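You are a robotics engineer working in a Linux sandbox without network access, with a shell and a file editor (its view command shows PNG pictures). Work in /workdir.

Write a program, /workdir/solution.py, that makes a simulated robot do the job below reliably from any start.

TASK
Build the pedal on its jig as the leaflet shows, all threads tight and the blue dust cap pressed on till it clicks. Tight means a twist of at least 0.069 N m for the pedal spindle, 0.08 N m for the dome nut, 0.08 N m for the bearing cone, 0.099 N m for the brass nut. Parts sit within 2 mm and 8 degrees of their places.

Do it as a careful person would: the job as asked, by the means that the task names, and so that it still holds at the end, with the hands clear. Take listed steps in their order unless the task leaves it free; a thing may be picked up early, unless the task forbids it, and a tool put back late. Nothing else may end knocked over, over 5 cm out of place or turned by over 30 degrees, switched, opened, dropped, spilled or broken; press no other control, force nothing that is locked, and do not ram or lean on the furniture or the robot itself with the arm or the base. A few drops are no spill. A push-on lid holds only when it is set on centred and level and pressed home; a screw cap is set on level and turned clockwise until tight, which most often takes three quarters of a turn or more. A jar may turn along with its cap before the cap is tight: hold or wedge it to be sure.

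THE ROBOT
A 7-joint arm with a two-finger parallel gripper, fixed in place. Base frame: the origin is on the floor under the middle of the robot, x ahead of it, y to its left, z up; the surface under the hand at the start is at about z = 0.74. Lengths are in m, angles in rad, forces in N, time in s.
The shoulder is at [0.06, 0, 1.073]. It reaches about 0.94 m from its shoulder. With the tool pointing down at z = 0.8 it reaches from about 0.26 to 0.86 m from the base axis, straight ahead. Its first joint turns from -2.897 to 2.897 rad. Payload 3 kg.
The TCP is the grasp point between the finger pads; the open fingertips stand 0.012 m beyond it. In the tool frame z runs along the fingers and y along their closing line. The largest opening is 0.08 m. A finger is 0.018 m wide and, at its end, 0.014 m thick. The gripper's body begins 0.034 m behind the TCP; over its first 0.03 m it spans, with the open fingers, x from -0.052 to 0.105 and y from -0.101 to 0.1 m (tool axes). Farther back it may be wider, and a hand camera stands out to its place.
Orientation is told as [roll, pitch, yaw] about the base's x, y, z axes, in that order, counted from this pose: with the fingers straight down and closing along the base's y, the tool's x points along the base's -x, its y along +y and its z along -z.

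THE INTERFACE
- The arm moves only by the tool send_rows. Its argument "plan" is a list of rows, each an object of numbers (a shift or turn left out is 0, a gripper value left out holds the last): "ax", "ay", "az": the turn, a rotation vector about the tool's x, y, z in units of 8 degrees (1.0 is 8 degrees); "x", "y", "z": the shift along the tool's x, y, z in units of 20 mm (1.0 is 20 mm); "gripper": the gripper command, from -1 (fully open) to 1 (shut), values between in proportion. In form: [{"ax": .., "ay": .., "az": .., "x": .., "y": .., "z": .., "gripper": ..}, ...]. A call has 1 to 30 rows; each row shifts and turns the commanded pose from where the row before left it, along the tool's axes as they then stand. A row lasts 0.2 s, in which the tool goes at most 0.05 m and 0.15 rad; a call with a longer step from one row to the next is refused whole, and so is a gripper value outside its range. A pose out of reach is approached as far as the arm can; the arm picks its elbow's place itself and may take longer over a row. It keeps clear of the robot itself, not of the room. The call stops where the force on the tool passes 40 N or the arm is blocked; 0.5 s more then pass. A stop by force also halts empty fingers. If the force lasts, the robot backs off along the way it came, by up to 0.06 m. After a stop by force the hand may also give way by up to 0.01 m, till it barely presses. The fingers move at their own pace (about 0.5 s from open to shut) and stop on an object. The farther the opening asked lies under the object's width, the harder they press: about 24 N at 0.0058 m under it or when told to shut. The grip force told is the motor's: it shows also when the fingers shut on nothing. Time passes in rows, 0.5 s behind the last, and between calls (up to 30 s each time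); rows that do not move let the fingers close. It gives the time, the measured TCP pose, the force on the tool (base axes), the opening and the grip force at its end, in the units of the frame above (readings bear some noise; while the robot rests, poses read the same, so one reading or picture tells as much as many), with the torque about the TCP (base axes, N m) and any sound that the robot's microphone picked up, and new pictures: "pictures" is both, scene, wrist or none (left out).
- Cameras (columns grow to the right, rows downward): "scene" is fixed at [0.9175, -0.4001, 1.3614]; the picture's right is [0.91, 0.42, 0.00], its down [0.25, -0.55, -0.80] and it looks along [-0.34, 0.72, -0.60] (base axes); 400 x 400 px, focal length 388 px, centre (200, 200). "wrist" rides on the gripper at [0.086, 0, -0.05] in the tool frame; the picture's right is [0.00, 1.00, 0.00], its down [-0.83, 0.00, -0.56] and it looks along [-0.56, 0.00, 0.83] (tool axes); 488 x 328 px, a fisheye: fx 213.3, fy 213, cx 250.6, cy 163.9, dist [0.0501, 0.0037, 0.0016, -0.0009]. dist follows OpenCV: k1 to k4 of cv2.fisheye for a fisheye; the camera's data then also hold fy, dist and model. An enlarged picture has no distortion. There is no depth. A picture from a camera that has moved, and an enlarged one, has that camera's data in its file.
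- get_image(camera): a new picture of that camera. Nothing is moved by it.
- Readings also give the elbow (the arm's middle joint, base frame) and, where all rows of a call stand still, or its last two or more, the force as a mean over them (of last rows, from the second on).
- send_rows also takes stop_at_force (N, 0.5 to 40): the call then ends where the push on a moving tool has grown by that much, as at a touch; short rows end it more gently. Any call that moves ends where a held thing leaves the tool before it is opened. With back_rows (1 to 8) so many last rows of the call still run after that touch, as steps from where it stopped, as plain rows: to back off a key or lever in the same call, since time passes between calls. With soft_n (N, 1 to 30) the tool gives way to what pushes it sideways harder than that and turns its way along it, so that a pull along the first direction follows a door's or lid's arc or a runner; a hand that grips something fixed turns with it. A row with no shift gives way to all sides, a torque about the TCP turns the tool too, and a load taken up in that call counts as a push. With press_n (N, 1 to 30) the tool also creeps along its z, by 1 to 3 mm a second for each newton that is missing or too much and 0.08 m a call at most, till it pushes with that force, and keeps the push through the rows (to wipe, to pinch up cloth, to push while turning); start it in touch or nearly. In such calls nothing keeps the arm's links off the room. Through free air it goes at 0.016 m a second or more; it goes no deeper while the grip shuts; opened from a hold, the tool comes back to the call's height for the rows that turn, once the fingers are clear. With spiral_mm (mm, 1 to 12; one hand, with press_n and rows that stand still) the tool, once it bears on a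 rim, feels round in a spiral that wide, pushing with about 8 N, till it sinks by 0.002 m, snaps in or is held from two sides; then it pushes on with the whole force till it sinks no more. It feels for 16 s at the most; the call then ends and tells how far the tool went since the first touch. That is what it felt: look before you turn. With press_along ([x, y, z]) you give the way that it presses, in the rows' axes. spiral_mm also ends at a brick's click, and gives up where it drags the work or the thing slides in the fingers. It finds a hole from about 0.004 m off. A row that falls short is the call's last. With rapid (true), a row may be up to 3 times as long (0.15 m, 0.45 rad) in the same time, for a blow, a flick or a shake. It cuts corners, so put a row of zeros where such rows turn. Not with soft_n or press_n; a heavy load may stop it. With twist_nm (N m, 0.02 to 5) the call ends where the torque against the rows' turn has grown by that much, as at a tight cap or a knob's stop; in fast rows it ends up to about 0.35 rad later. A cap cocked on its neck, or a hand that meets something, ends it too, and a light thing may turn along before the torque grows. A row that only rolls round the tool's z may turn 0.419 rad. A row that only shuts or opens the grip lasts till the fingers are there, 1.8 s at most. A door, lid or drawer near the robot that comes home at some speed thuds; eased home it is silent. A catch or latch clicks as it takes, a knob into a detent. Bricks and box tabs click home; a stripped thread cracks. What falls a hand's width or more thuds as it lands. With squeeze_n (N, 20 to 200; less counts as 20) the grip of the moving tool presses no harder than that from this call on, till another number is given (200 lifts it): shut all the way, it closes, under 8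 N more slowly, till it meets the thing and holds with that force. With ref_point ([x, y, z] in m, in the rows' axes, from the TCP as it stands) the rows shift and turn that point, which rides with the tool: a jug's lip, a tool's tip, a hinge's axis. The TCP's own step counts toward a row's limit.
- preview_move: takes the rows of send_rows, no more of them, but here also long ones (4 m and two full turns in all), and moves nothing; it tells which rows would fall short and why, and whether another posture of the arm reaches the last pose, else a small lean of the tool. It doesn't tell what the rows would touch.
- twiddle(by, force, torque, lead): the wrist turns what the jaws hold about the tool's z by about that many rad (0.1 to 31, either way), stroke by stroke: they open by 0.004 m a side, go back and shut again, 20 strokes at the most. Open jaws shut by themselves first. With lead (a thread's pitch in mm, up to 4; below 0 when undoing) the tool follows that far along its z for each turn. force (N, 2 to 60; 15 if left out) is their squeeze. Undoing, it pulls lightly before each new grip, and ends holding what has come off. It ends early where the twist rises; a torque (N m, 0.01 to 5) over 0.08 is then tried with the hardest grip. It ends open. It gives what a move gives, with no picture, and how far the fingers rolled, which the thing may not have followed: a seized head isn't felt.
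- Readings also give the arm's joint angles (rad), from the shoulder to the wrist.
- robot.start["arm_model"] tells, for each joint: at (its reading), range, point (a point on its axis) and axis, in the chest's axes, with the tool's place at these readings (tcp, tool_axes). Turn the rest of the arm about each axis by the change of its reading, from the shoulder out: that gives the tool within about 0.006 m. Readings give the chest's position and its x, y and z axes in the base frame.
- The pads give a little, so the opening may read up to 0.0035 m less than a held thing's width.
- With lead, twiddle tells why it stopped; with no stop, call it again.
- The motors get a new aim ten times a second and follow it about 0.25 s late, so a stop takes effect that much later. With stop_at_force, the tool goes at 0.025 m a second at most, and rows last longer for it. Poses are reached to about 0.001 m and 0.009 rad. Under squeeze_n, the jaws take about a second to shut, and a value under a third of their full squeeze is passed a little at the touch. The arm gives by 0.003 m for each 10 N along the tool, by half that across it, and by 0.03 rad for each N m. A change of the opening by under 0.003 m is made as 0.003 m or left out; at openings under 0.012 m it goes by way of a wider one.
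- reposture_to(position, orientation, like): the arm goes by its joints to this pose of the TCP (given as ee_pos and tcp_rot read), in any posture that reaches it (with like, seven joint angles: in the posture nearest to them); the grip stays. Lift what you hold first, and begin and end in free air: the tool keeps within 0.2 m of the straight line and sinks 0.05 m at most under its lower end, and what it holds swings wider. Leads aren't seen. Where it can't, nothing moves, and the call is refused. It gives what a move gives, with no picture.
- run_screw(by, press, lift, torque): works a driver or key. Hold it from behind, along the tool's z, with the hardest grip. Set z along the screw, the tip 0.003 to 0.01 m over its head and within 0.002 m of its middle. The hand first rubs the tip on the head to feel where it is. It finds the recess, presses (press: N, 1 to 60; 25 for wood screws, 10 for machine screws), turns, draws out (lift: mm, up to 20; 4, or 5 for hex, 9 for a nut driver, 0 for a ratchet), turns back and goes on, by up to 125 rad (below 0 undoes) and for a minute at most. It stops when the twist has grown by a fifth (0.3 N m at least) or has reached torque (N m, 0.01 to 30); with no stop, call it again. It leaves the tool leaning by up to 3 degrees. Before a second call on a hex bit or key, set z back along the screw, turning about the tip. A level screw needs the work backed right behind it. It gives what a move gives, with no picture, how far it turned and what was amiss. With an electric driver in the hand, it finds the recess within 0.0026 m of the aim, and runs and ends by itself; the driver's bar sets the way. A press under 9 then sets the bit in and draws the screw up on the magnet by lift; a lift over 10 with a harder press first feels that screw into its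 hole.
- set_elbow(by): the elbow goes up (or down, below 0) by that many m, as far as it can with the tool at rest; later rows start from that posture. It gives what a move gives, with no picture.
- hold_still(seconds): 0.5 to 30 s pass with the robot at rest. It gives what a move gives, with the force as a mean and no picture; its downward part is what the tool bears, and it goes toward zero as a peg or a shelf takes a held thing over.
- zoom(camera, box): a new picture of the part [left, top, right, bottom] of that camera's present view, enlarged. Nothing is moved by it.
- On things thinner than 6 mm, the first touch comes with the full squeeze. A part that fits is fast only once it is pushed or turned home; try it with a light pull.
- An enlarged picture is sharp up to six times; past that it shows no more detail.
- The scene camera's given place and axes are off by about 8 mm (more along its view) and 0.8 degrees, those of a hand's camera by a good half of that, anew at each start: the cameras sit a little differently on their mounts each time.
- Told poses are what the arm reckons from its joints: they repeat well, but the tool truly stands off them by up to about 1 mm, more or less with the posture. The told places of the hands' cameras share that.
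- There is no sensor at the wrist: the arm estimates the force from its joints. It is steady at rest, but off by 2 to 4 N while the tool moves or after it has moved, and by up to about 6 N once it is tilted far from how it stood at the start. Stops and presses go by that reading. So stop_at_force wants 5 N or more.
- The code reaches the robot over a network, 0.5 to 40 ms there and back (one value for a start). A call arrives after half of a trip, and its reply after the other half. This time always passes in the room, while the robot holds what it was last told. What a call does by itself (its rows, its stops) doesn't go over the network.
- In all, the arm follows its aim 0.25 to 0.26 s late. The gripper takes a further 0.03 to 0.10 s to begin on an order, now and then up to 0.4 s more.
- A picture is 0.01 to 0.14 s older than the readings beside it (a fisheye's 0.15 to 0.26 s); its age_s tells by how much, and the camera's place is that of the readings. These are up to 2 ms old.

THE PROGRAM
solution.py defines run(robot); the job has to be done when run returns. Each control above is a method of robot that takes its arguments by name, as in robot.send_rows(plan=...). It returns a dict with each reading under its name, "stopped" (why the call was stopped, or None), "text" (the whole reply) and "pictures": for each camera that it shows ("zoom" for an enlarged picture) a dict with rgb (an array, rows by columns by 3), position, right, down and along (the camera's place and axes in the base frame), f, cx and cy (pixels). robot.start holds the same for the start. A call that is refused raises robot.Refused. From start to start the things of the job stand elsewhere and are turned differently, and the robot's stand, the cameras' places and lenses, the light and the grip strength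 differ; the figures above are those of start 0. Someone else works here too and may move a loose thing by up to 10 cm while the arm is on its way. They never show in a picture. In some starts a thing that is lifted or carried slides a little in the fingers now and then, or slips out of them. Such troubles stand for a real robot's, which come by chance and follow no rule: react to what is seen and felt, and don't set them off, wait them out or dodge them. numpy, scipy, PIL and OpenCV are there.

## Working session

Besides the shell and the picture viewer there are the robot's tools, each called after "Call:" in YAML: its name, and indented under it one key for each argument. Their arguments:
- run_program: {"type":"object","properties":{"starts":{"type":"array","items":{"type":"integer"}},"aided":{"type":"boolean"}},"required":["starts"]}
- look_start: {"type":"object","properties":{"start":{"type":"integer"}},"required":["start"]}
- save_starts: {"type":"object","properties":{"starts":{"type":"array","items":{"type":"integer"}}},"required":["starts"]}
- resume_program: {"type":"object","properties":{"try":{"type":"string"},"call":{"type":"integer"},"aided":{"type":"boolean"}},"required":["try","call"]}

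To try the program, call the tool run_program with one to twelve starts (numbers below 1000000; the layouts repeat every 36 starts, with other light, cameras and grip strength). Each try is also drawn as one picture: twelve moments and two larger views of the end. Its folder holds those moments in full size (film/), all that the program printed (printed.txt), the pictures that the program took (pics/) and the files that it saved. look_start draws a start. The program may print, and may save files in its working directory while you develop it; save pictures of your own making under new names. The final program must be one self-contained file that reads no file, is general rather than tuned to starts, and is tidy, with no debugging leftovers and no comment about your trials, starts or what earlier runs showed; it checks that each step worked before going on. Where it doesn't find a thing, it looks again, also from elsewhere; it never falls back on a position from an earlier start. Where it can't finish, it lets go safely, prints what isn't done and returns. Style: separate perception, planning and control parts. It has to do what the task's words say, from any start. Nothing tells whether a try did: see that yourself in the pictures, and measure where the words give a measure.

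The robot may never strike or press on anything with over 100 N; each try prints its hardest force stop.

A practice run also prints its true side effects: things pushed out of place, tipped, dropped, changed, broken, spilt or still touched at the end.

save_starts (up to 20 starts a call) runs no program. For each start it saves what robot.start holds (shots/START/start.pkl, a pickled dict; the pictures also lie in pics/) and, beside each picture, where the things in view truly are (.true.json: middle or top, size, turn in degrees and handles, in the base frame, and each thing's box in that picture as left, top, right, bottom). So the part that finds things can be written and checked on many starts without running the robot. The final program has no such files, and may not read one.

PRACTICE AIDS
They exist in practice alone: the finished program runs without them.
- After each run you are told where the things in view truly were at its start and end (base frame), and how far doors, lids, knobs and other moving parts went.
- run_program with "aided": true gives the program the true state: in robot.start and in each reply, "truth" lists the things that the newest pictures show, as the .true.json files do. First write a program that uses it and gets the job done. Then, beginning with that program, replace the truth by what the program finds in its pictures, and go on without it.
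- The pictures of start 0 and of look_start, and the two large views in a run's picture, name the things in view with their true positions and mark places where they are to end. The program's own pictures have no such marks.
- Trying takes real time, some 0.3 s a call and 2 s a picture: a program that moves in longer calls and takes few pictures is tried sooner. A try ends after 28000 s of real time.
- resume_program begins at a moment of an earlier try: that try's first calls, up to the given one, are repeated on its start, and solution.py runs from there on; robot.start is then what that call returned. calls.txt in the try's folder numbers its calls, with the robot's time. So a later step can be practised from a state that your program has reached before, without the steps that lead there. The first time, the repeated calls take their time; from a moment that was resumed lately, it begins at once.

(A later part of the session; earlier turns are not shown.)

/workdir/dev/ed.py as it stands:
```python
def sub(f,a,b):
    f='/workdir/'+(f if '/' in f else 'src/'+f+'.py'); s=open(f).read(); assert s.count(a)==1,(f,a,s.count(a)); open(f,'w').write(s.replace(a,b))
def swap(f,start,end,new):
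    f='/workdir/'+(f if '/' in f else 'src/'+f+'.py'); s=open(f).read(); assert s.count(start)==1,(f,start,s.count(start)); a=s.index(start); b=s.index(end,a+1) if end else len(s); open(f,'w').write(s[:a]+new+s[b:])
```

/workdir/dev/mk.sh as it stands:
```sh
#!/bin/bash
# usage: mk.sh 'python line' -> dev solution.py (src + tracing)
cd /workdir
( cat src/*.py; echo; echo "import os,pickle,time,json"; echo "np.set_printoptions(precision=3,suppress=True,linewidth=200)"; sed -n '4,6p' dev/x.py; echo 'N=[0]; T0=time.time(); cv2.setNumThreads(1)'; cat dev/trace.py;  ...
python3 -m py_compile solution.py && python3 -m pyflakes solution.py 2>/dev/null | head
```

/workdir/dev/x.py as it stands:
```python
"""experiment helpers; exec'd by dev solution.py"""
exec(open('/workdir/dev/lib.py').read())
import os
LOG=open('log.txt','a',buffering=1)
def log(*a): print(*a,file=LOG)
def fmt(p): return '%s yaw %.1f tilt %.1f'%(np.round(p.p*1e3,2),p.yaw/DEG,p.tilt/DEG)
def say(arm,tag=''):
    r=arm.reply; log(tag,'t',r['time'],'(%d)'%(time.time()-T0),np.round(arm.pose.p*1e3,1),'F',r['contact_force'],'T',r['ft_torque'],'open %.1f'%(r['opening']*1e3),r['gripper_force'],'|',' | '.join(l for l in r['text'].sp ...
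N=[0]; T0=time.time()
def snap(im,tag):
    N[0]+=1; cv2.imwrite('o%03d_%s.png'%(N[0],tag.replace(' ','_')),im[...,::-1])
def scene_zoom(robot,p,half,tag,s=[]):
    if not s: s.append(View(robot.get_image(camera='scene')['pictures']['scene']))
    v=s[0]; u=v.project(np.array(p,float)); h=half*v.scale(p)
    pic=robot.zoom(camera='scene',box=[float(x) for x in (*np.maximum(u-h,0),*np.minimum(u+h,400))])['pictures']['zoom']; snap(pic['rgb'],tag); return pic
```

```bash
cd /workdir; cat src/44_grasp.py
```

```text
@dataclass(eq=False)
class Grip:
    """One way in which the jaws can hold a kind of part."""

    hold: Pose          # the part in the tool's frame
    contact: np.ndarray     # the point of the part that lies between the pads
    width: float
    cost: float = 0


@dataclass
class Stop:
    """A place where the jaws open or shut, reached by a straight way down."""

    tool: Pose
    rise: float         # length of the way down
    opening: float
    joints: np.ndarray
    cost: float
    onward: list        # poses through which the tool goes on from there


@dataclass
class Plan:
    pose: Pose          # the part's pose as the grip takes it
    grip: Grip
    pick: Stop
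    place: Stop

    @property
    def cost(self):
        return self.grip.cost + self.pick.cost + self.place.cost


# Points of the pad (tool's x and z, mm) that can take the contact, and what each costs.
PADS = ((0, 4, 0), (0, 8, 0.3), (4.5, 8.5, 0.9), (-4.5, 8.5, 0.9), (5, 9.3, 2), (-5, 9.3, 2), (0, 10.5, 3),
        (5.5, 10.3, 4), (-5.5, 10.3, 4))
# Gap between each open finger and the part, margin to other things, and what each costs.
ROOMS = ((5 * MM, 3.5 * MM, 0), (3 * MM, 1.6 * MM, 0.9), (4 * MM, 0.8 * MM, 2), (1.8 * MM, 0.8 * MM, 3))
EASY, HARD = 6, 18  # costs of plans: up to the first no detour is sought, from the second on none is tried
HOVER = 9           # mm over its mate at which a part is lined up
BLADE_GAP = 2.5 * MM    # between a part and the blade that comes down behind it


@functools.cache
def grips(kind):
    found = []
    for i, (line, width, points) in enumerate(kind.pinches):
        down = X if line[2] else -Z
        base = np.column_stack([np.cross(line, down), line, down])
        for j, point in enumerate(np.array(points) * MM):
            sides = (0, 180) if point[:2].any() else (0,)
            for lean, side in itertools.product(range(-180, 180, 5), sides):
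                R = base @ rot(lean * DEG * Y) @ rot(side * DEG * Z)
                for x, z, cost in PADS:
                    hold = Pose(point - R @ [x * MM, 0, z * MM], R).inv()
                    found.append(Grip(hold, point, width * MM, 1.5 * i + 0.5 * j + cost))
    return found


def lean_of(tool):
    return math.acos(np.clip(-tool.R[2, 2], -1, 1))


def wrist_cost(joints):
    """Prefers postures with the last joint near the middle of its range and the arm not at full stretch."""
    return 0.08 * (joints[6] + 0.785) ** 2 + 0.15 * joints[2] ** 2 + 3 * max(0, 0.85 - joints[3])


def cheapest_stop(stops):
    return min(filter(None, stops), key=lambda stop: stop.cost, default=None)


class Planner:
    """Finds grips that suit both the place where a part lies and the place where it is to go."""

    def __init__(self, world, kinematics, caution=0.0):
        self.world, self.kinematics = world, kinematics
        self.caution = caution  # room that the hand's body wants wherever it takes a part
        self.failures = []      # tool poses at which something went wrong

    def space(self, without=()):
        return Space(self.world, self.kinematics, self.world.bodies(without))

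    def doubt(self, tool):
        """The cost of going where something went wrong before."""
        return sum(4 for failed in self.failures if np.dot(tool.gap(failed), (50, 3)) < 1)

    def fitting(self, part, step, limit=HARD, ignoring=()):
        """The best way to take a part straight to its step, or None."""
        space = self.space([part, *ignoring])
        return self.cheapest(space, part, lambda grip: self.lean_cost(grip, step),
                             lambda grip: self.install(space, part, grip, step), limit)

    def transfer(self, part, ignoring=()):
        """The best way to take a part to a roomy spot and leave it there more upright, or None."""
        space = self.space([part, *ignoring])
        spots = self.spots(part, space)
        plan = self.cheapest(space, part, lambda grip: self.landing(grip, part.kind)[0],
                             lambda grip: next(self.set_downs(space, part, grip, spots), None), 60)
        if plan and (plan.place.tool @ plan.grip.hold).tilt > 45 * DEG:
            least = math.inf
            for stop in itertools.islice(self.set_downs(space, part, plan.grip, spots), 30):
                pose = stop.tool @ plan.grip.hold
                cost = self.prospect(space, part, self.world.settled(part, pose) or pose)
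                if cost + stop.cost < least:
                    plan.place, least = stop, cost + stop.cost
                if cost < 1:
                    break
        return plan

    def prospect(self, space, part, pose, depth=15):
        """How much dearer than in the open it will be to turn the part up from that pose."""
        alone = Space(self.world, self.kinematics, [(part.shape, pose)])
        options = sorted(((cost + self.landing(grip, part.kind)[0], seen_as, grip)
                          for cost, seen_as, grip in self.candidates(part.kind, pose)), key=rating)
        feasible = (cost for cost, seen_as, grip in options[:depth] if self.pick(space, alone, seen_as, grip))
        return next(feasible, options[0][0] + 10) - options[0][0]

    def obstacle(self, part, step=None):
        """Another loose part without which this one could be moved, or fitted with ease; or None."""
        near = self.world.seat(step).p if step else part.centre
        others = [other for other in self.world.loose() if other is not part and other.pose is not None
                  and np.linalg.norm((other.centre - near)[:2]) < 0.16 and not self.world.on_peg(other)]
        for other in sorted(others, key=lambda other: np.linalg.norm(other.centre - near)):
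            if self.fitting(part, step, EASY, [other]) if step else self.transfer(part, [other]):
                return other
        return None

    def awkward(self):
        """Rehearses the steps to come. Gives the stray parts that would be hard to take or in the way."""
        world = copy.copy(self.world)
        world.parts = [part if part in world.built else copy.copy(part) for part in world.parts]
        world.built = list(world.built)
        real, found = dict(zip(world.parts, self.world.parts)), []
        rehearsal = Planner(world, self.kinematics, caution=9 * MM)
        for step in STEPS[len(world.built):]:
            part = world.part_for(step)
            if part.pose is not None and not world.on_peg(part) and not rehearsal.fitting(part, step, EASY):
                found.append(rehearsal.obstacle(part, step) or part)
                found[-1].pose = None
            part.pose = world.seat(step)
            world.built.append(part)
        return [real[part] for part in found]

    def cheapest(self, space, part, least_cost, place, limit):
        """The best plan that costs less than the limit. `place` gives the stop where a grip ends."""
        alone = Space(self.world, self.kinematics, [(part.shape, part.pose)])
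        place, best, patience = functools.cache(place), None, 20
        options = [(cost + least_cost(grip), pose, grip) for cost, pose, grip in self.candidates(part.kind, part.pose)]
        for bound, pose, grip in sorted(options, key=rating):
            if bound > limit or patience == 0:
                break
            pick = self.pick(space, alone, pose, grip)
            if pick and place(grip):
                plan, patience = Plan(pose, grip, pick, place(grip)), patience - 1
                if plan.cost < limit:
                    best, limit = plan, plan.cost
        return best

    def candidates(self, kind, pose):
        """Grips of a part in that pose that keep the hand above the table, with their least costs."""
        if not kind.period:
            toward = pose.R[2] if 10 * DEG < pose.tilt < 170 * DEG else self.world.jig.pose.R[:, 0] @ pose.R
            pose = pose @ Pose(R=rot(heading(toward) * Z))
        options = grips(kind)
        tools = [grip.hold.inv() for grip in options]
        Rs, ps = np.array([tool.R for tool in tools]), np.array([tool.p for tool in tools])
        outline = np.vstack([HAND.hull, FINGERS[1].hull, FINGERS[-1].hull])
        found = []
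        for twin in kind.twins:
            seen_as = pose @ twin
            ups = seen_as.R[2] @ Rs
            lean, slant = np.arccos(np.clip(-ups[:, 2], -1, 1)), np.arcsin(np.clip(np.abs(ups[:, 1]), 0, 1))
            low = (ups @ outline.T).min(1) + seen_as(ps)[:, 2]
            for i in np.flatnonzero((lean < 66 * DEG) & (slant < 32 * DEG) & (low > self.world.level + 0.4 * MM)):
                found.append((options[i].cost + self.pick_cost(lean[i], slant[i]), seen_as, options[i]))
        return found

    @staticmethod
    def pick_cost(lean, slant):
        return (lean / (30 * DEG)) ** 2 + lean / (60 * DEG) + (slant / (15 * DEG)) ** 2

    @staticmethod
    def lean_cost(grip, step):
        off = abs(lean_of(grip.hold) / DEG - step.lean)
        return (off / 25) ** 2 + off / 30 + 0.4 * (off > 1) if off < (11 if step.lean else 96) else math.inf

    @staticmethod
    def room(space, tools, width):
        """The best opening with which the hand fits at all the poses, and its cost; or None."""
        def fitting(gap, margin, cost):
            opening = min(max(width + 2 * gap, 0.0125), 0.08)
            return all(space.hand_fits(tool, opening, margin) for tool in tools) and (opening, cost)

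        tightest = fitting(*ROOMS[-1])
        return next(filter(None, itertools.starmap(fitting, ROOMS[:-1])), tightest) if tightest else None

    @staticmethod
    def shade(space, tool, points):
        """The share of the points that other things hide from the hand's camera."""
        return np.mean(hidden_from((tool @ CAMERA_MOUNT).p, points, space.bodies))

    def stop(self, space, tool, rise, width, cost, onward=()):
        """The stop at a tool pose, if the hand and the arm can get down to it."""
        above = [tool.shifted(height * MM * Z) for height in (0, 7, 15, 30, 50, 80, 120)]
        room = self.kinematics.within_reach(tool) and self.room(space, above + list(onward), width)
        if not room:
            return None
        top = tool.shifted(rise * Z)
        joints = space.posture(top)
        postures = joints is not None and self.kinematics.follow(joints, between(top, tool, 0.05, 1) + list(onward))
        if not postures or not space.arm_fits(postures[-1]):
            return None
        cost += room[1] + self.doubt(tool) + max(map(wrist_cost, [joints, postures[-1]]))
        return Stop(tool, rise, room[0], joints, cost, onward)

    def pick(self, space, alone, pose, grip):
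        tool, (shape, _) = pose @ grip.hold.inv(), alone.bodies[0]
        if not (self.kinematics.within_reach(tool) and space.hand_fits(tool, grip.width + 3.6 * MM, 0.8 * MM)
                and alone.hand_fits(tool, grip.width + 1.4 * MM, 0.4 * MM)):
            return None
        if self.caution and space.touches(HAND, tool, self.caution, 0):
            return None
        rise = max(pose(shape.hull)[:, 2].max() - tool.p[2] + 0.022, 0.02)
        cost = self.pick_cost(lean_of(tool), math.asin(abs(tool.R[2, 1])))
        stop = self.stop(space, tool, rise, grip.width, cost)
        if stop is None or not all(alone.hand_fits(tool.shifted(s * rise * Z), stop.opening) for s in (0.25, 0.5, 0.75)):
            return None
        stop.cost += 3 * self.shade(space, tool.shifted(rise * Z), pose(shape.core[:12]))
        return stop

    def install(self, space, part, grip, step):
        """The best stop at which the hand can let a part go onto the pedal."""
        world = self.world
        depth = step.release - (step.deepest or step.seat)
        heights = step.release - depth * steps(depth, 2.5 if depth > 5 else 1)
        seats = [world.seat(step, height) for height in heights]
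        crowd = Space(world, self.kinematics, [body for body in world.bodies(world.fixed()) if body in space.bodies])
        if any(crowd.touches(part.shape, seat, 3 * MM) for seat in seats[::-3]):
            return None
        if step.thread:
            return self.first_stroke(space, step, grip)
        found = []
        for turn in part.kind.turns[::1 if part.kind.period else 2]:
            tools = [seat @ turn @ grip.hold.inv() for seat in seats]
            for gap, margin, _ in ROOMS:
                free = list(itertools.takewhile(lambda tool: space.hand_fits(tool, grip.width + 2 * gap, margin), tools))
                if free:
                    cost = 1.2 * (len(tools) - len(free)) / (len(tools) - 1) + self.lean_cost(grip, step)
                    cost += 0.2 * abs(tools[0].R[:, 1] @ world.jig.pose.R[:, 0])
                    found.append((cost, free[-1], (step.entry + HOVER - heights[len(free) - 1]) * MM))
        best = None
        for cost, tool, rise in sorted(found, key=rating):
            stop = (best is None or cost < best.cost) and self.stop(space, tool, rise, grip.width, cost)
            if stop:
                stop.cost += self.shade(space, tool, seats[-1](part.shape.core[:12]))
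                best = stop if best is None or stop.cost < best.cost else best
        return best

    def first_stroke(self, space, step, grip):
        """The stop at which a held part meets its thread, with room to give it the first turn."""
        tool = self.world.seat(step, step.thread.bites) @ grip.hold.inv()
        for extra, middles in enumerate(((0, 180), (90, 270), (45, 135, 225, 315))):
            stop = self.stroke(space, step, tool, grip.width, middles)
            if stop:
                stop.cost += extra + self.lean_cost(grip, step)
                return stop
        return None

    def screwing(self, space, step):
        """The stop from which the later strokes on a thread begin, at their lowest."""
        tool = Pose(self.world.seat(step, step.thread.level(step.seat)).p, tool_axes(0))
        return self.stroke(space, step, tool, KINDS[step.part].pinches[0][1] * MM, (0, 180))

    def stroke(self, space, step, tool, width, middles):
        """The best stop for a stroke about the thread's axis that is centred on one of the headings."""
        axis, found = self.world.seat(step).p, []
        for middle in middles:
            start = tool.turned((self.world.jig.pose.yaw + middle * DEG + SWEEP / 2 - facing(tool)) * Z, axis)
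            turned = [start.turned(-share * SWEEP * Z, axis) for share in (0.25, 0.5, 0.75, 1)]
            found.append(self.stop(space, start, (step.entry + HOVER - step.thread.bites) * MM, width, 0, turned))
        return cheapest_stop(found)

    def pressing(self, space, step):
        """The stop at which the shut fingertips rest on top of a part that is in its seat."""
        top = self.world.seat(step).p + (KINDS[step.part].shape.high[2] + TIPS) * Z
        found = [self.stop(space, Pose(top, tool_axes(yaw * DEG)), 0.02, 0, 0) for yaw in range(0, 360, 45)]
        return cheapest_stop(found)

    @staticmethod
    @functools.cache
    def landing(grip, kind):
        """The cost, the hand's lean and the TCP's height for setting a part down as upright as can be."""
        size = kind.shape.high - kind.shape.low
        leans = np.arange(-55, 56, 5) * DEG
        ups = np.stack([-np.sin(leans), 0 * leans, -np.cos(leans)], 1)
        resting = -(ups @ grip.hold(kind.shape.hull).T).min(1)
        lowest = np.minimum((ups @ HAND.hull.T).min(1) - 3 * MM, (ups @ FINGERS[1].hull.T).min(1) - 0.7 * MM)
        drops = np.maximum(-lowest - resting, 0)
        best = math.inf, 0, 0
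        for i in np.flatnonzero(drops <= (3 * MM if size[2] < 0.035 else 0)):
            up = ups[i] @ grip.hold.R
            rest = kind.nearest_rest(up)
            topple, on_end = math.acos(min(1, rest @ up)) / DEG, abs(rest[2]) > 0.9
            stays = topple < (6 if on_end and size[2] > 0.035 else 26) and not (on_end and size.min() < 0.22 * size[2])
            tilt = 1 - (abs(rest[2]) if kind.reversible else rest[2])
            cost = 100 * (not stays) + 17 * tilt + 0.15 * topple + 0.5 * drops[i] / MM + (leans[i] / (30 * DEG)) ** 2
            best = min(best, (cost, leans[i], resting[i] + drops[i]))
        return best

    def spots(self, part, space):
        """Bare places on the table within easy reach, roomiest first."""
        world, points = self.world, self.world.jig.pose(0.02 * lattice(19, 15, 0))
        edge = np.array([cv2.pointPolygonTest(np.float32(world.table[:, :2]), point[:2], True) for point in points])
        gap = cKDTree(space.cloud[:, :2]).query(points[:, :2])[0] - part.shape.radius / 2
        tall = cKDTree(space.cloud[space.heights > world.level + 0.04, :2]).query(points[:, :2])[0]
        reach = np.linalg.norm((points - self.kinematics.shoulder)[:, :2], axis=1)
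        from_jig = np.linalg.norm(points - world.jig.pose.p, axis=1)
        merit = np.minimum(gap, 0.05) + 0.5 * np.minimum(tall, 0.11) + 0.4 * np.minimum(edge, 0.09) - 0.03 * from_jig \
            - 0.4 * np.maximum(np.abs(reach - 0.57) - 0.1, 0)
        merit[(edge < 0.045) | (gap < 0.02) | (from_jig < 0.1) | (reach > 0.76)] = -np.inf
        found = []
        while len(found) < 6 and merit.max() > -np.inf:
            found.append(points[merit.argmax()])
            merit[np.linalg.norm(points - found[-1], axis=1) < 0.045] = -np.inf
        return found

    def set_downs(self, space, part, grip, spots):
        """The stops at which the hand can leave a part on the table, spot by spot, the better ones first."""
        cost, lean, height = self.landing(grip, part.kind)
        for rank, spot in enumerate(spots if cost < math.inf else []):
            found = []
            for yaw in heading(spot - self.kinematics.shoulder) + np.arange(-180, 180, 30) * DEG:
                tool = Pose(spot + (height + 0.3 * MM) * Z, tool_axes(yaw, lean))
                tool = tool.shifted((spot - (tool @ grip.hold)(part.shape.centre)) * [1, 1, 0])
                found.append(self.stop(space, tool, 0.02, grip.width, cost + 0.3 * rank))
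            yield from sorted(filter(None, found), key=lambda stop: stop.cost)

    def refuge(self, part, grip, peg):
        """A stop at which a held part goes back into the pose that it had on its peg, or else onto a bare spot."""
        space = self.space()
        stops = [self.stop(space, peg @ turn @ grip.hold.inv(), 0.03, grip.width, 0) for turn in part.kind.turns if peg]
        return cheapest_stop(stops) or next(self.set_downs(space, part, grip, self.spots(part, space)), None)

    def sweep(self, part, paddle):
        """The best way to take a reflector and push a small part with it to where the jaws can reach that."""
        space = self.space([part, paddle])
        pushes = sorted(self.pushes(space, part, paddle.shape), key=rating)

        def place(grip):
            stops = (self.stop(space, start @ turn @ grip.hold.inv(), 0.015, grip.width, cost,
                               [start.shifted(s * push) @ turn @ grip.hold.inv() for s in (0.25, 0.5, 0.75, 1)])
                     for cost, start, push in pushes for turn in paddle.kind.turns)
            return cheapest_stop(itertools.islice(filter(None, stops), 4))

        return self.cheapest(self.space([paddle]), paddle, lambda grip: pushes[0][0], place, 40) if pushes else None

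    def pushes(self, space, part, blade):
        """Straight pushes with a blade that free a part: their cost, the blade's first pose and its shift."""
        floor, gap = self.world.floor(part.centre), BLADE_GAP
        for angle in np.arange(0, 360, 10) * DEG:
            way, side = along(angle), along(angle + math.pi / 2)
            behind = part.centre + way * (((part.pose(part.shape.hull) - part.centre) @ way).min() - gap - blade.high[0])
            starts = [(abs(off) / 2, upright([*(behind + off * MM * side)[:2], floor + 1.5 * MM], angle))
                      for off in (0, 2, -2, 4, -4)]
            for length in np.arange(5, 65, 5) * MM:
                starts = [(cost, start) for cost, start in starts if not any(
                    space.touches(blade, start.shifted(d * way), MM, 0) for d in (length + gap, length - 5 * MM))]
                end = part.pose.shifted(length * way)
                if not starts or space.touches(part.shape, end.shifted(1.5 * MM * Z), 0.4 * MM, 0):
                    break
                floors = self.world.floor(end(part.shape.centre) + 4 * MM * lattice(1, 1, 0))
                if np.ptp(floors) < MM:
                    dearer = self.prospect(space, part, end.shifted((floors[0] - floor) * Z), 500)
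                    if dearer < 10:
                        extra = dearer + 20 * length + 4 * (floors[0] < floor)
                        yield from ((cost + extra, start, (length + gap) * way) for cost, start in starts)
                    if dearer < 3:
                        break

    def station(self, space, eye, yaw, lean=0.0):
        """A tool pose and posture with the camera at a point, or as little nearer the robot as need be."""
        R = tool_axes(yaw, lean)
        inward = unit((self.kinematics.shoulder - eye) * [1, 1, 0])
        for shift in (0, 0.03, 0.06, -0.03, 0.1, -0.06, 0.15, -0.1, 0.2, -0.15):
            tool = Pose(eye + shift * inward - R @ CAMERA_MOUNT.p, R)
            joints = space.posture(tool) if space.hand_fits(tool, 0.08, 12 * MM) else None
            if joints is not None:
                return tool, joints
        return None

    def viewpoint(self, space, points, joints, other_eye=None):
        """A tool pose and posture for a clear, near look at the points, from another side than `other_eye`."""
        centre, top = points.mean(0), points[:, 2].max()
        options = []
        for yaw, (back, lean), height in itertools.product(
                np.arange(0, 360, 20) * DEG, ((0.01, 0), (0.06, 0), (0.06, 20), (0, -15)), (0.035, 0.07, 0.11, 0.16, 0.22)):
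            tool = Pose([*(centre - back * along(yaw))[:2], top + height], tool_axes(yaw, lean * DEG))
            sight = (tool @ CAMERA_MOUNT).p - centre
            cost = 14 * np.linalg.norm(sight) + abs(lean) / 40 + 3 * max(0, 0.6 - unit(sight)[2])
            if other_eye is not None:
                apart = math.acos(np.clip(unit(sight) @ unit(other_eye - centre), -1, 1))
                cost += 5 * max(0, 0.75 - apart) + 0.3 * apart
            options.append((cost, tool))
        best = math.inf, None
        for cost, tool in sorted(options, key=rating):
            way_down = (space.hand_fits(tool.shifted(height * Z), 0.08, 10 * MM) for height in (0, 0.03, 0.06))
            if cost < best[0] and self.kinematics.within_reach(tool) and all(way_down):
                cost += 5 * self.shade(space, tool, points) + self.doubt(tool)
                posture = space.posture(tool) if cost < best[0] else None
                if posture is not None:
                    cost += 0.15 * abs(posture - joints).max() + 3 * max(0, 0.85 - posture[3])
                    best = min(best, (cost, (tool, posture)), key=rating)
        return best[1]
```

```bash
cd /workdir/dev; python3 -c "
from ed import *
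sub('00_geometry','import copy\n','import contextlib\nimport copy\n')"; ./mk.sh ''; wc -l ../solution.py
```

```text
3053 ../solution.py
```

Call:
run_program:
  starts: [194,186,196,184,187,182,189,199,185,180,190,195]

```text
start 194: the program ran to its end; ended at 1782 s after 1133 calls; force stops 0; side effects: pedal block is still touched; picture: runs/038_start194/film.png
truly, at the start (base frame, m): red seal ring middle [0.378, 0.442, 0.766], turned -75.0 degrees; ball cage middle [0.394, 0.384, 0.764], turned -75.0 degrees; ball cage middle [0.409, 0.326, 0.764], turned -75.0 degrees; rod plate middle [0.516, 0.544, 0.783], turned -139.0 degrees; pedal barrel middle [0.574, 0.39, 0.785], turned -75.0 degrees; rubber block middle [0.692, 0.375, 0.775], turned -21.0 degrees; amber reflector middle [0.729, 0.197, 0.779], turned -45.0 degrees; rubber block middle [0.726, -0.061, 0.775], turned -59.0 degrees; amber reflector middle [0.77, 0.156, 0.779], turned -45.0 degrees; cup plate middle [0.444, 0.397, 0.767], turned -75.0 degrees; pedal spindle middle [0.552, 0.472, 0.816], turned -75.0 degrees; bearing cone middle [0.687, 0.154, 0.766], turned -45.0 degrees; brass nut middle [0.769, 0.072, 0.763], turned -45.0 degrees; blue dust cap middle [0.605, 0.245, 0.754], turned -3.0 degrees; steel parts board middle [0.484, 0.408, 0.754], turned -75.0 degrees; rubber parts board middle [0.756, 0.142, 0.753], turned -45.0 degrees
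truly, at the end (base frame, m): ball cage middle [0.409, 0.326, 0.764], turned -75.0 degrees; rod plate middle [0.645, 0.284, 0.844], turned 100.0 degrees; pedal barrel middle [0.647, 0.28, 0.845], turned -54.0 degrees; rubber block middle [0.477, 0.21, 0.999], turned 117.0 degrees; amber reflector middle [0.728, 0.195, 0.779], turned -44.0 degrees; rubber block middle [0.651, 0.251, 0.847], turned -81.0 degrees; amber reflector middle [0.77, 0.155, 0.779], turned -44.0 degrees; cup plate middle [0.444, 0.397, 0.767], turned -82.0 degrees; cone washer middle [0.728, 0.113, 0.763], turned -44.0 degrees; pedal spindle middle [0.647, 0.279, 0.839], turned 34.0 degrees; dome nut middle [0.308, 0.392, 0.746], turned -122.0 degrees; dome nut middle [0.592, 0.167, 0.746], turned -133.0 degrees; bearing cone middle [0.686, 0.153, 0.766], turned -44.0 degrees; brass nut middle [0.769, 0.072, 0.763], turned -44.0 degrees; blue dust cap middle [0.63, 0.209, 0.754], turned 55.0 degrees; steel parts board middle [0.484, 0.408, 0.754], turned -75.0 degrees
Stopped: the block is not where it was.
Not done: block, reflector, reflector, cup plate, dome nut, dome nut, cage, cone, washer, brass nut, cap.

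start 186: the program ran to its end; ended at 1961 s after 1142 calls; force stops 0; side effects: none; picture: runs/038_start186/film.png
truly, at the start (base frame, m): red seal ring middle [0.335, 0.396, 0.766], turned -55.0 degrees; ball cage middle [0.369, 0.347, 0.764], turned -55.0 degrees; ball cage middle [0.404, 0.298, 0.764], turned -55.0 degrees; rod plate middle [0.604, 0.213, 0.784], turned -180.0 degrees; pedal barrel middle [0.537, 0.414, 0.785], turned -55.0 degrees; rubber block middle [0.695, 0.355, 0.775], turned 122.0 degrees; amber reflector middle [0.731, 0.194, 0.779], turned -43.0 degrees; rubber block middle [0.626, 0.12, 0.785], turned -166.0 degrees; amber reflector middle [0.773, 0.155, 0.779], turned -43.0 degrees; cup plate middle [0.412, 0.376, 0.767], turned -55.0 degrees; pedal spindle middle [0.488, 0.484, 0.816], turned -55.0 degrees; bearing cone middle [0.69, 0.15, 0.766], turned -43.0 degrees; blue dust cap middle [0.879, 0.277, 0.754], turned -108.0 degrees; steel parts board middle [0.446, 0.4, 0.754], turned -55.0 degrees; rubber parts board middle [0.76, 0.14, 0.753], turned -43.0 degrees
truly, at the end (base frame, m): rod plate middle [0.647, 0.28, 0.843], turned 134.0 degrees; pedal barrel middle [0.647, 0.28, 0.842], turned -13.0 degrees; rubber block middle [0.624, 0.303, 0.842], turned 134.0 degrees; rubber block middle [0.67, 0.256, 0.842], turned -46.0 degrees; amber reflector middle [0.617, 0.311, 0.846], turned -47.0 degrees; cup plate middle [0.647, 0.28, 0.88], turned -48.0 degrees; dome nut middle [0.668, 0.258, 0.886], turned 129.0 degrees; dome nut middle [0.626, 0.301, 0.886], turned 113.0 degrees; blue dust cap middle [0.647, 0.28, 0.894], turned -72.0 degrees; rubber parts board middle [0.76, 0.14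, 0.753], turned -43.0 degrees; pedal leaflet middle [0.773, 0.52, 0.873], turned -47.0 degrees; steel parts board middle [0.446, 0.4, 0.754], turned -55.0 degrees
The pedal is built.

start 196: the program ran to its end; ended at 1639 s after 936 calls; force stops 1, the hardest at 40 N; side effects: none; picture: runs/038_start196/film.png
truly, at the start (base frame, m): red seal ring middle [0.388, 0.313, 0.766], turned -26.0 degrees; ball cage middle [0.442, 0.287, 0.764], turned -26.0 degrees; ball cage middle [0.496, 0.26, 0.764], turned -26.0 degrees; rod plate middle [0.568, 0.196, 0.783], turned -52.0 degrees; pedal barrel middle [0.555, 0.427, 0.785], turned -26.0 degrees; rubber block middle [0.86, -0.018, 0.775], turned 96.0 degrees; amber reflector middle [0.778, 0.175, 0.779], turned -49.0 degrees; rubber block middle [0.704, -0.028, 0.775], turned -131.0 degrees; amber reflector middle [0.816, 0.131, 0.779], turned -49.0 degrees; cup plate middle [0.465, 0.333, 0.767], turned -26.0 degrees; cone washer middle [0.771, 0.092, 0.763], turned -49.0 degrees; pedal spindle middle [0.479, 0.464, 0.816], turned -26.0 degrees; bearing cone middle [0.733, 0.135, 0.766], turned -49.0 degrees; brass nut middle [0.809, 0.048, 0.763], turned -49.0 degrees; blue dust cap middle [0.535, 0.143, 0.754], turned 20.0 degrees; steel parts board middle [0.484, 0.371, 0.754], turned -26.0 degrees
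truly, at the end (base frame, m): rod plate middle [0.682, 0.244, 0.843], turned -47.0 degrees; rubber block middle [0.66, 0.269, 0.842], turned 131.0 degrees; amber reflector middle [0.712, 0.213, 0.846], turned -47.0 degrees; rubber block middle [0.705, 0.22, 0.842], turned -47.0 degrees; cup plate middle [0.683, 0.244, 0.88], turned -48.0 degrees; dome nut middle [0.703, 0.223, 0.886], turned 61.0 degrees; dome nut middle [0.662, 0.266, 0.886], turned -59.0 degrees; blue dust cap middle [0.683, 0.244, 0.894], turned -56.0 degrees; rubber parts board middle [0.801, 0.118, 0.753], turned -49.0 degrees; pedal leaflet middle [0.881, 0.446, 0.873], turned -42.0 degrees; steel parts board middle [0.484, 0.371, 0.754], turned -26.0 degrees
The pedal is built.

start 184: the program ran to its end; ended at 2014 s after 1211 calls; force stops 0; side effects: none; picture: runs/038_start184/film.png
truly, at the start (base frame, m): red seal ring middle [0.324, 0.487, 0.766], turned -54.0 degrees; ball cage middle [0.359, 0.438, 0.764], turned -54.0 degrees; ball cage middle [0.394, 0.39, 0.764], turned -54.0 degrees; rod plate middle [0.581, 0.458, 0.792], turned 132.0 degrees; pedal barrel middle [0.525, 0.509, 0.785], turned -54.0 degrees; rubber block middle [0.493, 0.249, 0.775], turned -96.0 degrees; amber reflector middle [0.693, 0.28, 0.779], turned -45.0 degrees; rubber block middle [0.573, 0.317, 0.775], turned -158.0 degrees; amber reflector middle [0.734, 0.239, 0.779], turned -45.0 degrees; cup plate middle [0.401, 0.469, 0.767], turned -54.0 degrees; cone washer middle [0.691, 0.196, 0.763], turned -45.0 degrees; pedal spindle middle [0.476, 0.578, 0.816], turned -54.0 degrees; bearing cone middle [0.65, 0.237, 0.766], turned -45.0 degrees; brass nut middle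 [0.732, 0.155, 0.763], turned -45.0 degrees; blue dust cap middle [0.647, 0.471, 0.754], turned -2.0 degrees; steel parts board middle [0.435, 0.493, 0.754], turned -54.0 degrees
truly, at the end (base frame, m): rod plate middle [0.612, 0.386, 0.843], turned 133.0 degrees; pedal barrel middle [0.612, 0.386, 0.842], turned -13.0 degrees; rubber block middle [0.634, 0.361, 0.842], turned -47.0 degrees; amber reflector middle [0.641, 0.354, 0.846], turned -47.0 degrees; rubber block middle [0.589, 0.41, 0.842], turned 132.0 degrees; cup plate middle [0.612, 0.385, 0.88], turned -48.0 degrees; dome nut middle [0.632, 0.364, 0.886], turned -178.0 degrees; dome nut middle [0.591, 0.408, 0.886], turned -17.0 degrees; blue dust cap middle [0.612, 0.385, 0.894], turned -92.0 degrees; pedal leaflet middle [0.839, 0.523, 0.873], turned -43.0 degrees; rubber parts board middle [0.719, 0.224, 0.753], turned -45.0 degrees; steel parts board middle [0.435, 0.493, 0.754], turned -54.0 degrees
The pedal is built.

start 187: the program ran to its end; ended at 1987 s after 1257 calls; force stops 0; side effects: pedal nut is still touched; picture: runs/038_start187/film.png
truly, at the start (base frame, m): red seal ring middle [0.809, 0.336, 0.766], turned 180.0 degrees; ball cage middle [0.749, 0.336, 0.764], turned 180.0 degrees; ball cage middle [0.689, 0.337, 0.764], turned 180.0 degrees; rod plate middle [0.87, 0.178, 0.784], turned -55.0 degrees; pedal barrel middle [0.709, 0.161, 0.785], turned 180.0 degrees; rubber block middle [0.493, 0.371, 0.775], turned -127.0 degrees; amber reflector middle [0.416, 0.245, 0.779], turned -179.0 degrees; rubber block middle [0.382, -0.015, 0.775], turned -64.0 degrees; amber reflector middle [0.358, 0.244, 0.779], turned -179.0 degrees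; cup plate middle [0.749, 0.284, 0.767], turned 180.0 degrees; cone washer middle [0.357, 0.304, 0.763], turned -179.0 degrees; pedal spindle middle [0.794, 0.16, 0.816], turned 180.0 degrees; dome nut middle [0.518, 0.25, 0.756], turned -70.0 degrees; dome nut middle [0.276, 0.224, 0.756], turned -61.0 degrees; bearing cone middle [0.415, 0.305, 0.766], turned -179.0 degrees; brass nut middle [0.299, 0.303, 0.763], turned -179.0 degrees
truly, at the end (base frame, m): ball cage middle [0.689, 0.337, 0.764], turned 180.0 degrees; rod plate middle [0.54, 0.245, 0.843], turned -2.0 degrees; pedal barrel middle [0.54, 0.245, 0.842], turned 103.0 degrees; rubber block middle [0.573, 0.243, 0.842], turned -3.0 degrees; amber reflector middle [0.497, 0.247, 0.846], turned 176.0 degrees; rubber block middle [0.507, 0.246, 0.842], turned 176.0 degrees; amber reflector middle [0.583, 0.243, 0.846], turned 177.0 degrees; cup plate middle [0.54, 0.244, 0.88], turned 178.0 degrees; cone washer middle [0.357, 0.304, 0.763], turned -179.0 degrees; pedal spindle middle [0.54, 0.245, 0.839], turned -179.0 degrees; dome nut middle [0.51, 0.246, 0.886], turned 44.0 degrees; dome nut middle [0.275, 0.223, 0.992], turned -62.0 degrees; bearing cone middle [0.415, 0.305, 0.766], turned -179.0 degrees; brass nut middle [0.299, 0.303, 0.763], turned -179.0 degrees; blue dust cap middle [0.554, 0.399, 0.754], turned -106.0 degrees; rubber parts board middle [0.357, 0.264, 0.753], turned -179.0 degrees
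Stopped: there is no way for the arm.
Stopped: there is no way for the arm.
Not done: dome nut, cage, cone, washer, brass nut, cap.

start 182: the program ran to its end; ended at 1031 s after 733 calls; force stops 0; side effects: none; picture: runs/038_start182/film.png
truly, at the start (base frame, m): red seal ring middle [0.385, 0.413, 0.766], turned -41.0 degrees; ball cage middle [0.43, 0.373, 0.764], turned -41.0 degrees; ball cage middle [0.474, 0.333, 0.764], turned -41.0 degrees; rod plate middle [0.441, 0.602, 0.783], turned 26.0 degrees; pedal barrel middle [0.576, 0.478, 0.785], turned -41.0 degrees; rubber block middle [0.706, 0.407, 0.775], turned -168.0 degrees; amber reflector middle [0.747, 0.224, 0.779], turned -42.0 degrees; rubber block middle [0.568, 0.177, 0.775], turned -71.0 degrees; amber reflector middle [0.79, 0.185, 0.779], turned -42.0 degrees; cup plate middle [0.464, 0.412, 0.767], turned -41.0 degrees; cone washer middle [0.749, 0.14, 0.763], turned -42.0 degrees; pedal spindle middle [0.512, 0.535, 0.816], turned -41.0 degrees; dome nut middle [0.532, 0.301, 0.746], turned -54.0 degrees; dome nut middle [0.667, 0.332, 0.756], turned 179.0 degrees; bearing cone middle [0.707, 0.179, 0.766], turned -42.0 degrees; brass nut middle [0.792, 0.101, 0.763], turned -42.0 degrees
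truly, at the end (base frame, m): ball cage middle [0.474, 0.333, 0.764], turned -41.0 degrees; rod plate middle [0.647, 0.349, 0.843], turned -43.0 degrees; pedal barrel middle [0.647, 0.349, 0.842], turned 4.0 degrees; rubber block middle [0.623, 0.372, 0.842], turned 138.0 degrees; amber reflector middle [0.346, 0.491, 0.742], turned -148.0 degrees; rubber block middle [0.672, 0.326, 0.842], turned -43.0 degrees; amber reflector middle [0.789, 0.185, 0.779], turned -43.0 degrees; cup plate middle [0.464, 0.412, 0.767], turned -41.0 degrees; cone washer middle [0.749, 0.14, 0.763], turned -42.0 degrees; pedal spindle middle [0.647, 0.35, 0.839], turned 80.0 degrees; dome nut middle [0.532, 0.301, 0.746], turned -54.0 degrees; dome nut middle [0.716, 0.022, 0.746], turned 122.0 degrees; bearing cone middle [0.706, 0.18, 0.766], turned -42.0 degrees; brass nut middle [0.792, 0.101, 0.763], turned -42.0 degrees; blue dust cap middle [0.774, 0.056, 0.764], turned -68.0 degrees; steel parts board middle [0.492, 0.443, 0.754], turned -41.0 degrees
Stopped: there is no way to take the reflector.
Not done: reflector, reflector, cup plate, dome nut, dome nut, cage, cone, washer, brass nut, cap.

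start 189: the program ran to its end; ended at 90 s after 67 calls; force stops 0; side effects: pedal block is still touched; picture: runs/038_start189/film.png
truly, at the start (base frame, m): red seal ring middle [0.286, 0.471, 0.766], turned -54.0 degrees; ball cage middle [0.321, 0.423, 0.764], turned -54.0 degrees; ball cage middle [0.357, 0.374, 0.764], turned -54.0 degrees; rod plate middle [0.411, 0.489, 0.8], turned -54.0 degrees; pedal barrel middle [0.487, 0.495, 0.785], turned -54.0 degrees; rubber block middle [0.476, 0.266, 0.775], turned -22.0 degrees; amber reflector middle [0.655, 0.248, 0.779], turned -47.0 degrees; rubber block middle [0.507, 0.14, 0.753], turned -49.0 degrees; amber reflector middle [0.694, 0.206, 0.779], turned -47.0 degrees; cup plate middle [0.363, 0.453, 0.767], turned -54.0 degrees; cone washer middle [0.651, 0.164, 0.763], turned -47.0 degrees; pedal spindle middle [0.436, 0.563, 0.816], turned -54.0 degrees; dome nut middle [0.462, 0.337, 0.746], turned 36.0 degrees; dome nut middle [0.589, 0.418, 0.746], turned -115.0 degrees; bearing cone middle [0.611, 0.206, 0.766], turned -47.0 degrees; blue dust cap middle [0.683, 0.026, 0.754], turned -147.0 degrees
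truly, at the end (base frame, m): red seal ring middle [0.286, 0.471, 0.766], turned -54.0 degrees; ball cage middle [0.321, 0.423, 0.764], turned -54.0 degrees; ball cage middle [0.357, 0.374, 0.764], turned -54.0 degrees; rod plate middle [0.411, 0.489, 0.8], turned -54.0 degrees; pedal barrel middle [0.487, 0.495, 0.785], turned -54.0 degrees; rubber block middle [0.476, 0.266, 0.775], turned -22.0 degrees; amber reflector middle [0.655, 0.248, 0.779], turned -47.0 degrees; rubber block middle [0.508, 0.141, 0.989], turned -49.0 degrees; amber reflector middle [0.694, 0.206, 0.779], turned -47.0 degrees; cup plate middle [0.363, 0.453, 0.767], turned -54.0 degrees; cone washer middle [0.651, 0.164, 0.763], turned -47.0 degrees; pedal spindle middle [0.436, 0.563, 0.816], turned -54.0 degrees; dome nut middle [0.462, 0.337, 0.746], turned 36.0 degrees; bearing cone middle [0.611, 0.206, 0.766], turned -47.0 degrees; brass nut middle [0.691, 0.122, 0.763], turned -47.0 degrees; blue dust cap middle [0.683, 0.026, 0.754], turned -147.0 degrees
Stopped: there is no way for the arm.
Stopped: there is no way for the arm.
Not done: spindle, seal, cage, rod plate, barrel, block, block, reflector, reflector, cup plate, dome nut, dome nut, cage, cone, washer, brass nut, cap.

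start 199: the program ran to its end; ended at 1593 s after 907 calls; force stops 0; side effects: none; picture: runs/038_start199/film.png
truly, at the start (base frame, m): red seal ring middle [0.311, 0.481, 0.766], turned -45.0 degrees; ball cage middle [0.354, 0.439, 0.764], turned -45.0 degrees; ball cage middle [0.396, 0.396, 0.764], turned -45.0 degrees; rod plate middle [0.507, 0.325, 0.785], turned -143.0 degrees; pedal barrel middle [0.507, 0.535, 0.785], turned -45.0 degrees; rubber block middle [0.574, 0.252, 0.775], turned -36.0 degrees; amber reflector middle [0.672, 0.242, 0.779], turned -45.0 degrees; rubber block middle [0.623, 0.485, 0.775], turned -142.0 degrees; amber reflector middle [0.713, 0.201, 0.779], turned -45.0 degrees; cup plate middle [0.391, 0.476, 0.767], turned -45.0 degrees; cone washer middle [0.671, 0.158, 0.763], turned -45.0 degrees; pedal spindle middle [0.447, 0.595, 0.816], turned -45.0 degrees; dome nut middle [0.796, 0.177, 0.756], turned 71.0 degrees; dome nut middle [0.606, 0.063, 0.746], turned 91.0 degrees; bearing cone middle [0.629, 0.199, 0.766], turned -45.0 degrees; brass nut middle [0.712, 0.118, 0.763], turned -45.0 degrees
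truly, at the end (base frame, m): rod plate middle [0.576, 0.35, 0.843], turned -47.0 degrees; pedal barrel middle [0.576, 0.35, 0.842], turned -1.0 degrees; rubber block middle [0.553, 0.374, 0.842], turned 135.0 degrees; amber reflector middle [0.606, 0.32, 0.846], turned -46.0 degrees; rubber block middle [0.599, 0.326, 0.842], turned -46.0 degrees; cup plate middle [0.577, 0.35, 0.88], turned -47.0 degrees; dome nut middle [0.556, 0.372, 0.886], turned -9.0 degrees; dome nut middle [0.597, 0.328, 0.886], turned -56.0 degrees; blue dust cap middle [0.577, 0.35, 0.894], turned -24.0 degrees; rubber parts board middle [0.699, 0.186, 0.753], turned -45.0 degrees; steel parts board middle [0.42, 0.505, 0.754], turned -45.0 degrees; pedal leaflet middle [0.806, 0.525, 0.873], turned -46.0 degrees
The pedal is built.

start 185: the program ran to its end; ended at 1726 s after 995 calls; force stops 0; side effects: none; picture: runs/038_start185/film.png
truly, at the start (base frame, m): red seal ring middle [0.331, 0.496, 0.766], turned -48.0 degrees; rod plate middle [0.717, 0.524, 0.75], turned 116.0 degrees; pedal barrel middle [0.529, 0.539, 0.785], turned -48.0 degrees; rubber block middle [0.557, 0.358, 0.775], turned 3.0 degrees; amber reflector middle [0.737, 0.318, 0.779], turned -49.0 degrees; rubber block middle [0.626, 0.167, 0.753], turned 151.0 degrees; amber reflector middle [0.775, 0.274, 0.779], turned -49.0 degrees; cup plate middle [0.41, 0.486, 0.767], turned -48.0 degrees; cone washer middle [0.73, 0.234, 0.763], turned -49.0 degrees; pedal spindle middle [0.473, 0.602, 0.816], turned -48.0 degrees; dome nut middle [0.815, 0.146, 0.746], turned -163.0 degrees; bearing cone middle [0.692, 0.278, 0.766], turned -49.0 degrees; brass nut middle [0.768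, 0.191, 0.763], turned -49.0 degrees; blue dust cap middle [0.614, 0.291, 0.755], turned -130.0 degrees; folded yellow t-shirt middle [0.265, 0.753, 0.771], turned -44.0 degrees
truly, at the end (base frame, m): rod plate middle [0.647, 0.421, 0.843], turned 135.0 degrees; pedal barrel middle [0.647, 0.421, 0.842], turned -8.0 degrees; rubber block middle [0.67, 0.397, 0.842], turned -46.0 degrees; amber reflector middle [0.677, 0.39, 0.846], turned -46.0 degrees; rubber block middle [0.624, 0.444, 0.842], turned 135.0 degrees; cup plate middle [0.647, 0.421, 0.88], turned -46.0 degrees; dome nut middle [0.668, 0.4, 0.886], turned 68.0 degrees; dome nut middle [0.626, 0.442, 0.886], turned -77.0 degrees; blue dust cap middle [0.647, 0.421, 0.894], turned -106.0 degrees; rubber parts board middle [0.76, 0.261, 0.753], turned -49.0 degrees; pedal leaflet middle [0.882, 0.58, 0.873], turned -40.0 degrees; steel parts board middle [0.442, 0.514, 0.754], turned -48.0 degrees
The pedal is built.

start 180: the program ran to its end; ended at 1607 s after 890 calls; force stops 0; side effects: none; picture: runs/038_start180/film.png
truly, at the start (base frame, m): red seal ring middle [0.394, 0.386, 0.766], turned -51.0 degrees; ball cage middle [0.432, 0.339, 0.764], turned -51.0 degrees; ball cage middle [0.47, 0.292, 0.764], turned -51.0 degrees; rod plate middle [0.611, 0.206, 0.783], turned 101.0 degrees; pedal barrel middle [0.594, 0.418, 0.785], turned -51.0 degrees; rubber block middle [0.733, 0.054, 0.785], turned -12.0 degrees; amber reflector middle [0.759, 0.177, 0.779], turned -45.0 degrees; rubber block middle [0.68, 0.284, 0.785], turned 104.0 degrees; amber reflector middle [0.8, 0.136, 0.779], turned -45.0 degrees; cup plate middle [0.473, 0.372, 0.767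], turned -51.0 degrees; cone washer middle [0.758, 0.093, 0.763], turned -45.0 degrees; pedal spindle middle [0.541, 0.484, 0.816], turned -51.0 degrees; dome nut middle [0.869, 0.043, 0.746], turned 23.0 degrees; bearing cone middle [0.717, 0.134, 0.766], turned -45.0 degrees; brass nut middle [0.799, 0.052, 0.763], turned -45.0 degrees; blue dust cap middle [0.737, 0.265, 0.754], turned 114.0 degrees
truly, at the end (base frame, m): rod plate middle [0.647, 0.279, 0.843], turned 133.0 degrees; pedal barrel middle [0.647, 0.28, 0.842], turned 7.0 degrees; rubber block middle [0.624, 0.303, 0.842], turned 134.0 degrees; rubber block middle [0.67, 0.255, 0.842], turned -48.0 degrees; cup plate middle [0.647, 0.28, 0.88], turned -47.0 degrees; dome nut middle [0.668, 0.258, 0.886], turned 178.0 degrees; dome nut middle [0.626, 0.301, 0.886], turned 169.0 degrees; blue dust cap middle [0.647, 0.28, 0.894], turned 114.0 degrees; steel parts board middle [0.505, 0.398, 0.754], turned -51.0 degrees; rubber parts board middle [0.786, 0.122, 0.753], turned -45.0 degrees; pedal leaflet middle [0.871, 0.457, 0.873], turned -35.0 degrees
The pedal is built.

start 190: the program ran to its end; ended at 1669 s after 1017 calls; force stops 0; side effects: none; picture: runs/038_start190/film.png
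truly, at the start (base frame, m): red seal ring middle [0.313, 0.447, 0.766], turned -38.0 degrees; ball cage middle [0.36, 0.41, 0.764], turned -38.0 degrees; ball cage middle [0.407, 0.373, 0.764], turned -38.0 degrees; rod plate middle [0.476, 0.406, 0.755], turned 89.0 degrees; pedal barrel middle [0.501, 0.523, 0.785], turned -38.0 degrees; rubber block middle [0.653, 0.093, 0.775], turned -14.0 degrees; amber reflector middle [0.705, 0.292, 0.779], turned -45.0 degrees; rubber block middle [0.824, 0.335, 0.775], turned 140.0 degrees; amber reflector middle [0.746, 0.251, 0.779], turned -45.0 degrees; cup plate middle [0.392, 0.451, 0.767], turned -38.0 degrees; cone washer middle [0.704, 0.209, 0.763], turned -45.0 degrees; pedal spindle middle [0.434, 0.576, 0.816], turned -38.0 degrees; dome nut middle [0.764, 0.088, 0.746], turned -59.0 degrees; bearing cone middle [0.663, 0.25, 0.766], turned -45.0 degrees; brass nut middle [0.745, 0.168, 0.763], turned -45.0 degrees; blue dust cap middle [0.88, 0.315, 0.754], turned 38.0 degrees
truly, at the end (base frame, m): rod plate middle [0.612, 0.386, 0.843], turned -47.0 degrees; pedal barrel middle [0.612, 0.385, 0.842], turned 5.0 degrees; rubber block middle [0.589, 0.41, 0.842], turned 133.0 degrees; amber reflector middle [0.642, 0.355, 0.846], turned -45.0 degrees; rubber block middle [0.634, 0.362, 0.842], turned -46.0 degrees; amber reflector middle [0.582, 0.416, 0.846], turned -47.0 degrees; cup plate middle [0.612, 0.385, 0.88], turned -48.0 degrees; dome nut middle [0.591, 0.408, 0.886], turned -126.0 degrees; dome nut middle [0.632, 0.364, 0.886], turned 177.0 degrees; blue dust cap middle [0.612, 0.385, 0.894], turned -134.0 degrees; rubber parts board middle [0.731, 0.237, 0.753], turned -45.0 degrees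; pedal leaflet middle [0.827, 0.559, 0.873], turned -45.0 degrees; steel parts board middle [0.418, 0.484, 0.754], turned -38.0 degrees
The pedal is built.

start 195: the program ran to its end; ended at 1671 s after 965 calls; force stops 1, the hardest at 40 N; side effects: none; picture: runs/038_start195/film.png
truly, at the start (base frame, m): red seal ring middle [0.4, 0.448, 0.766], turned -44.0 degrees; ball cage middle [0.443, 0.407, 0.764], turned -44.0 degrees; ball cage middle [0.487, 0.365, 0.764], turned -44.0 degrees; rod plate middle [0.398, 0.573, 0.783], turned -148.0 degrees; pedal barrel middle [0.594, 0.506, 0.785], turned -44.0 degrees; rubber block middle [0.581, 0.335, 0.775], turned -154.0 degrees; amber reflector middle [0.725, 0.264, 0.779], turned -49.0 degrees; rubber block middle [0.628, 0.302, 0.775], turned 97.0 degrees; amber reflector middle [0.763, 0.22, 0.779], turned -49.0 degrees; cup plate middle [0.479, 0.444, 0.767], turned -44.0 degrees; cone washer middle [0.717, 0.181, 0.763], turned -49.0 degrees; pedal spindle middle [0.532, 0.565, 0.816], turned -44.0 degrees; bearing cone middle [0.68, 0.225, 0.766], turned -49.0 degrees; blue dust cap middle [0.783, 0.419, 0.754], turned 63.0 degrees; steel parts board middle [0.508, 0.475, 0.754], turned -44.0 degrees; folded yellow t-shirt middle [0.3, 0.718, 0.771], turned -44.0 degrees
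truly, at the end (base frame, m): rod plate middle [0.683, 0.386, 0.843], turned 133.0 degrees; pedal barrel middle [0.682, 0.386, 0.842], turned 0.0 degrees; rubber block middle [0.705, 0.362, 0.842], turned -47.0 degrees; rubber block middle [0.66, 0.41, 0.842], turned 135.0 degrees; cup plate middle [0.683, 0.386, 0.88], turned -48.0 degrees; dome nut middle [0.662, 0.408, 0.886], turned 113.0 degrees; dome nut middle [0.703, 0.364, 0.886], turned -131.0 degrees; blue dust cap middle [0.683, 0.386, 0.894], turned 124.0 degrees; rubber parts board middle [0.748, 0.207, 0.753], turned -49.0 degrees; steel parts board middle [0.508, 0.475, 0.754], turned -44.0 degrees; pedal leaflet middle [0.902, 0.548, 0.873], turned -41.0 degrees
The pedal is built.
```

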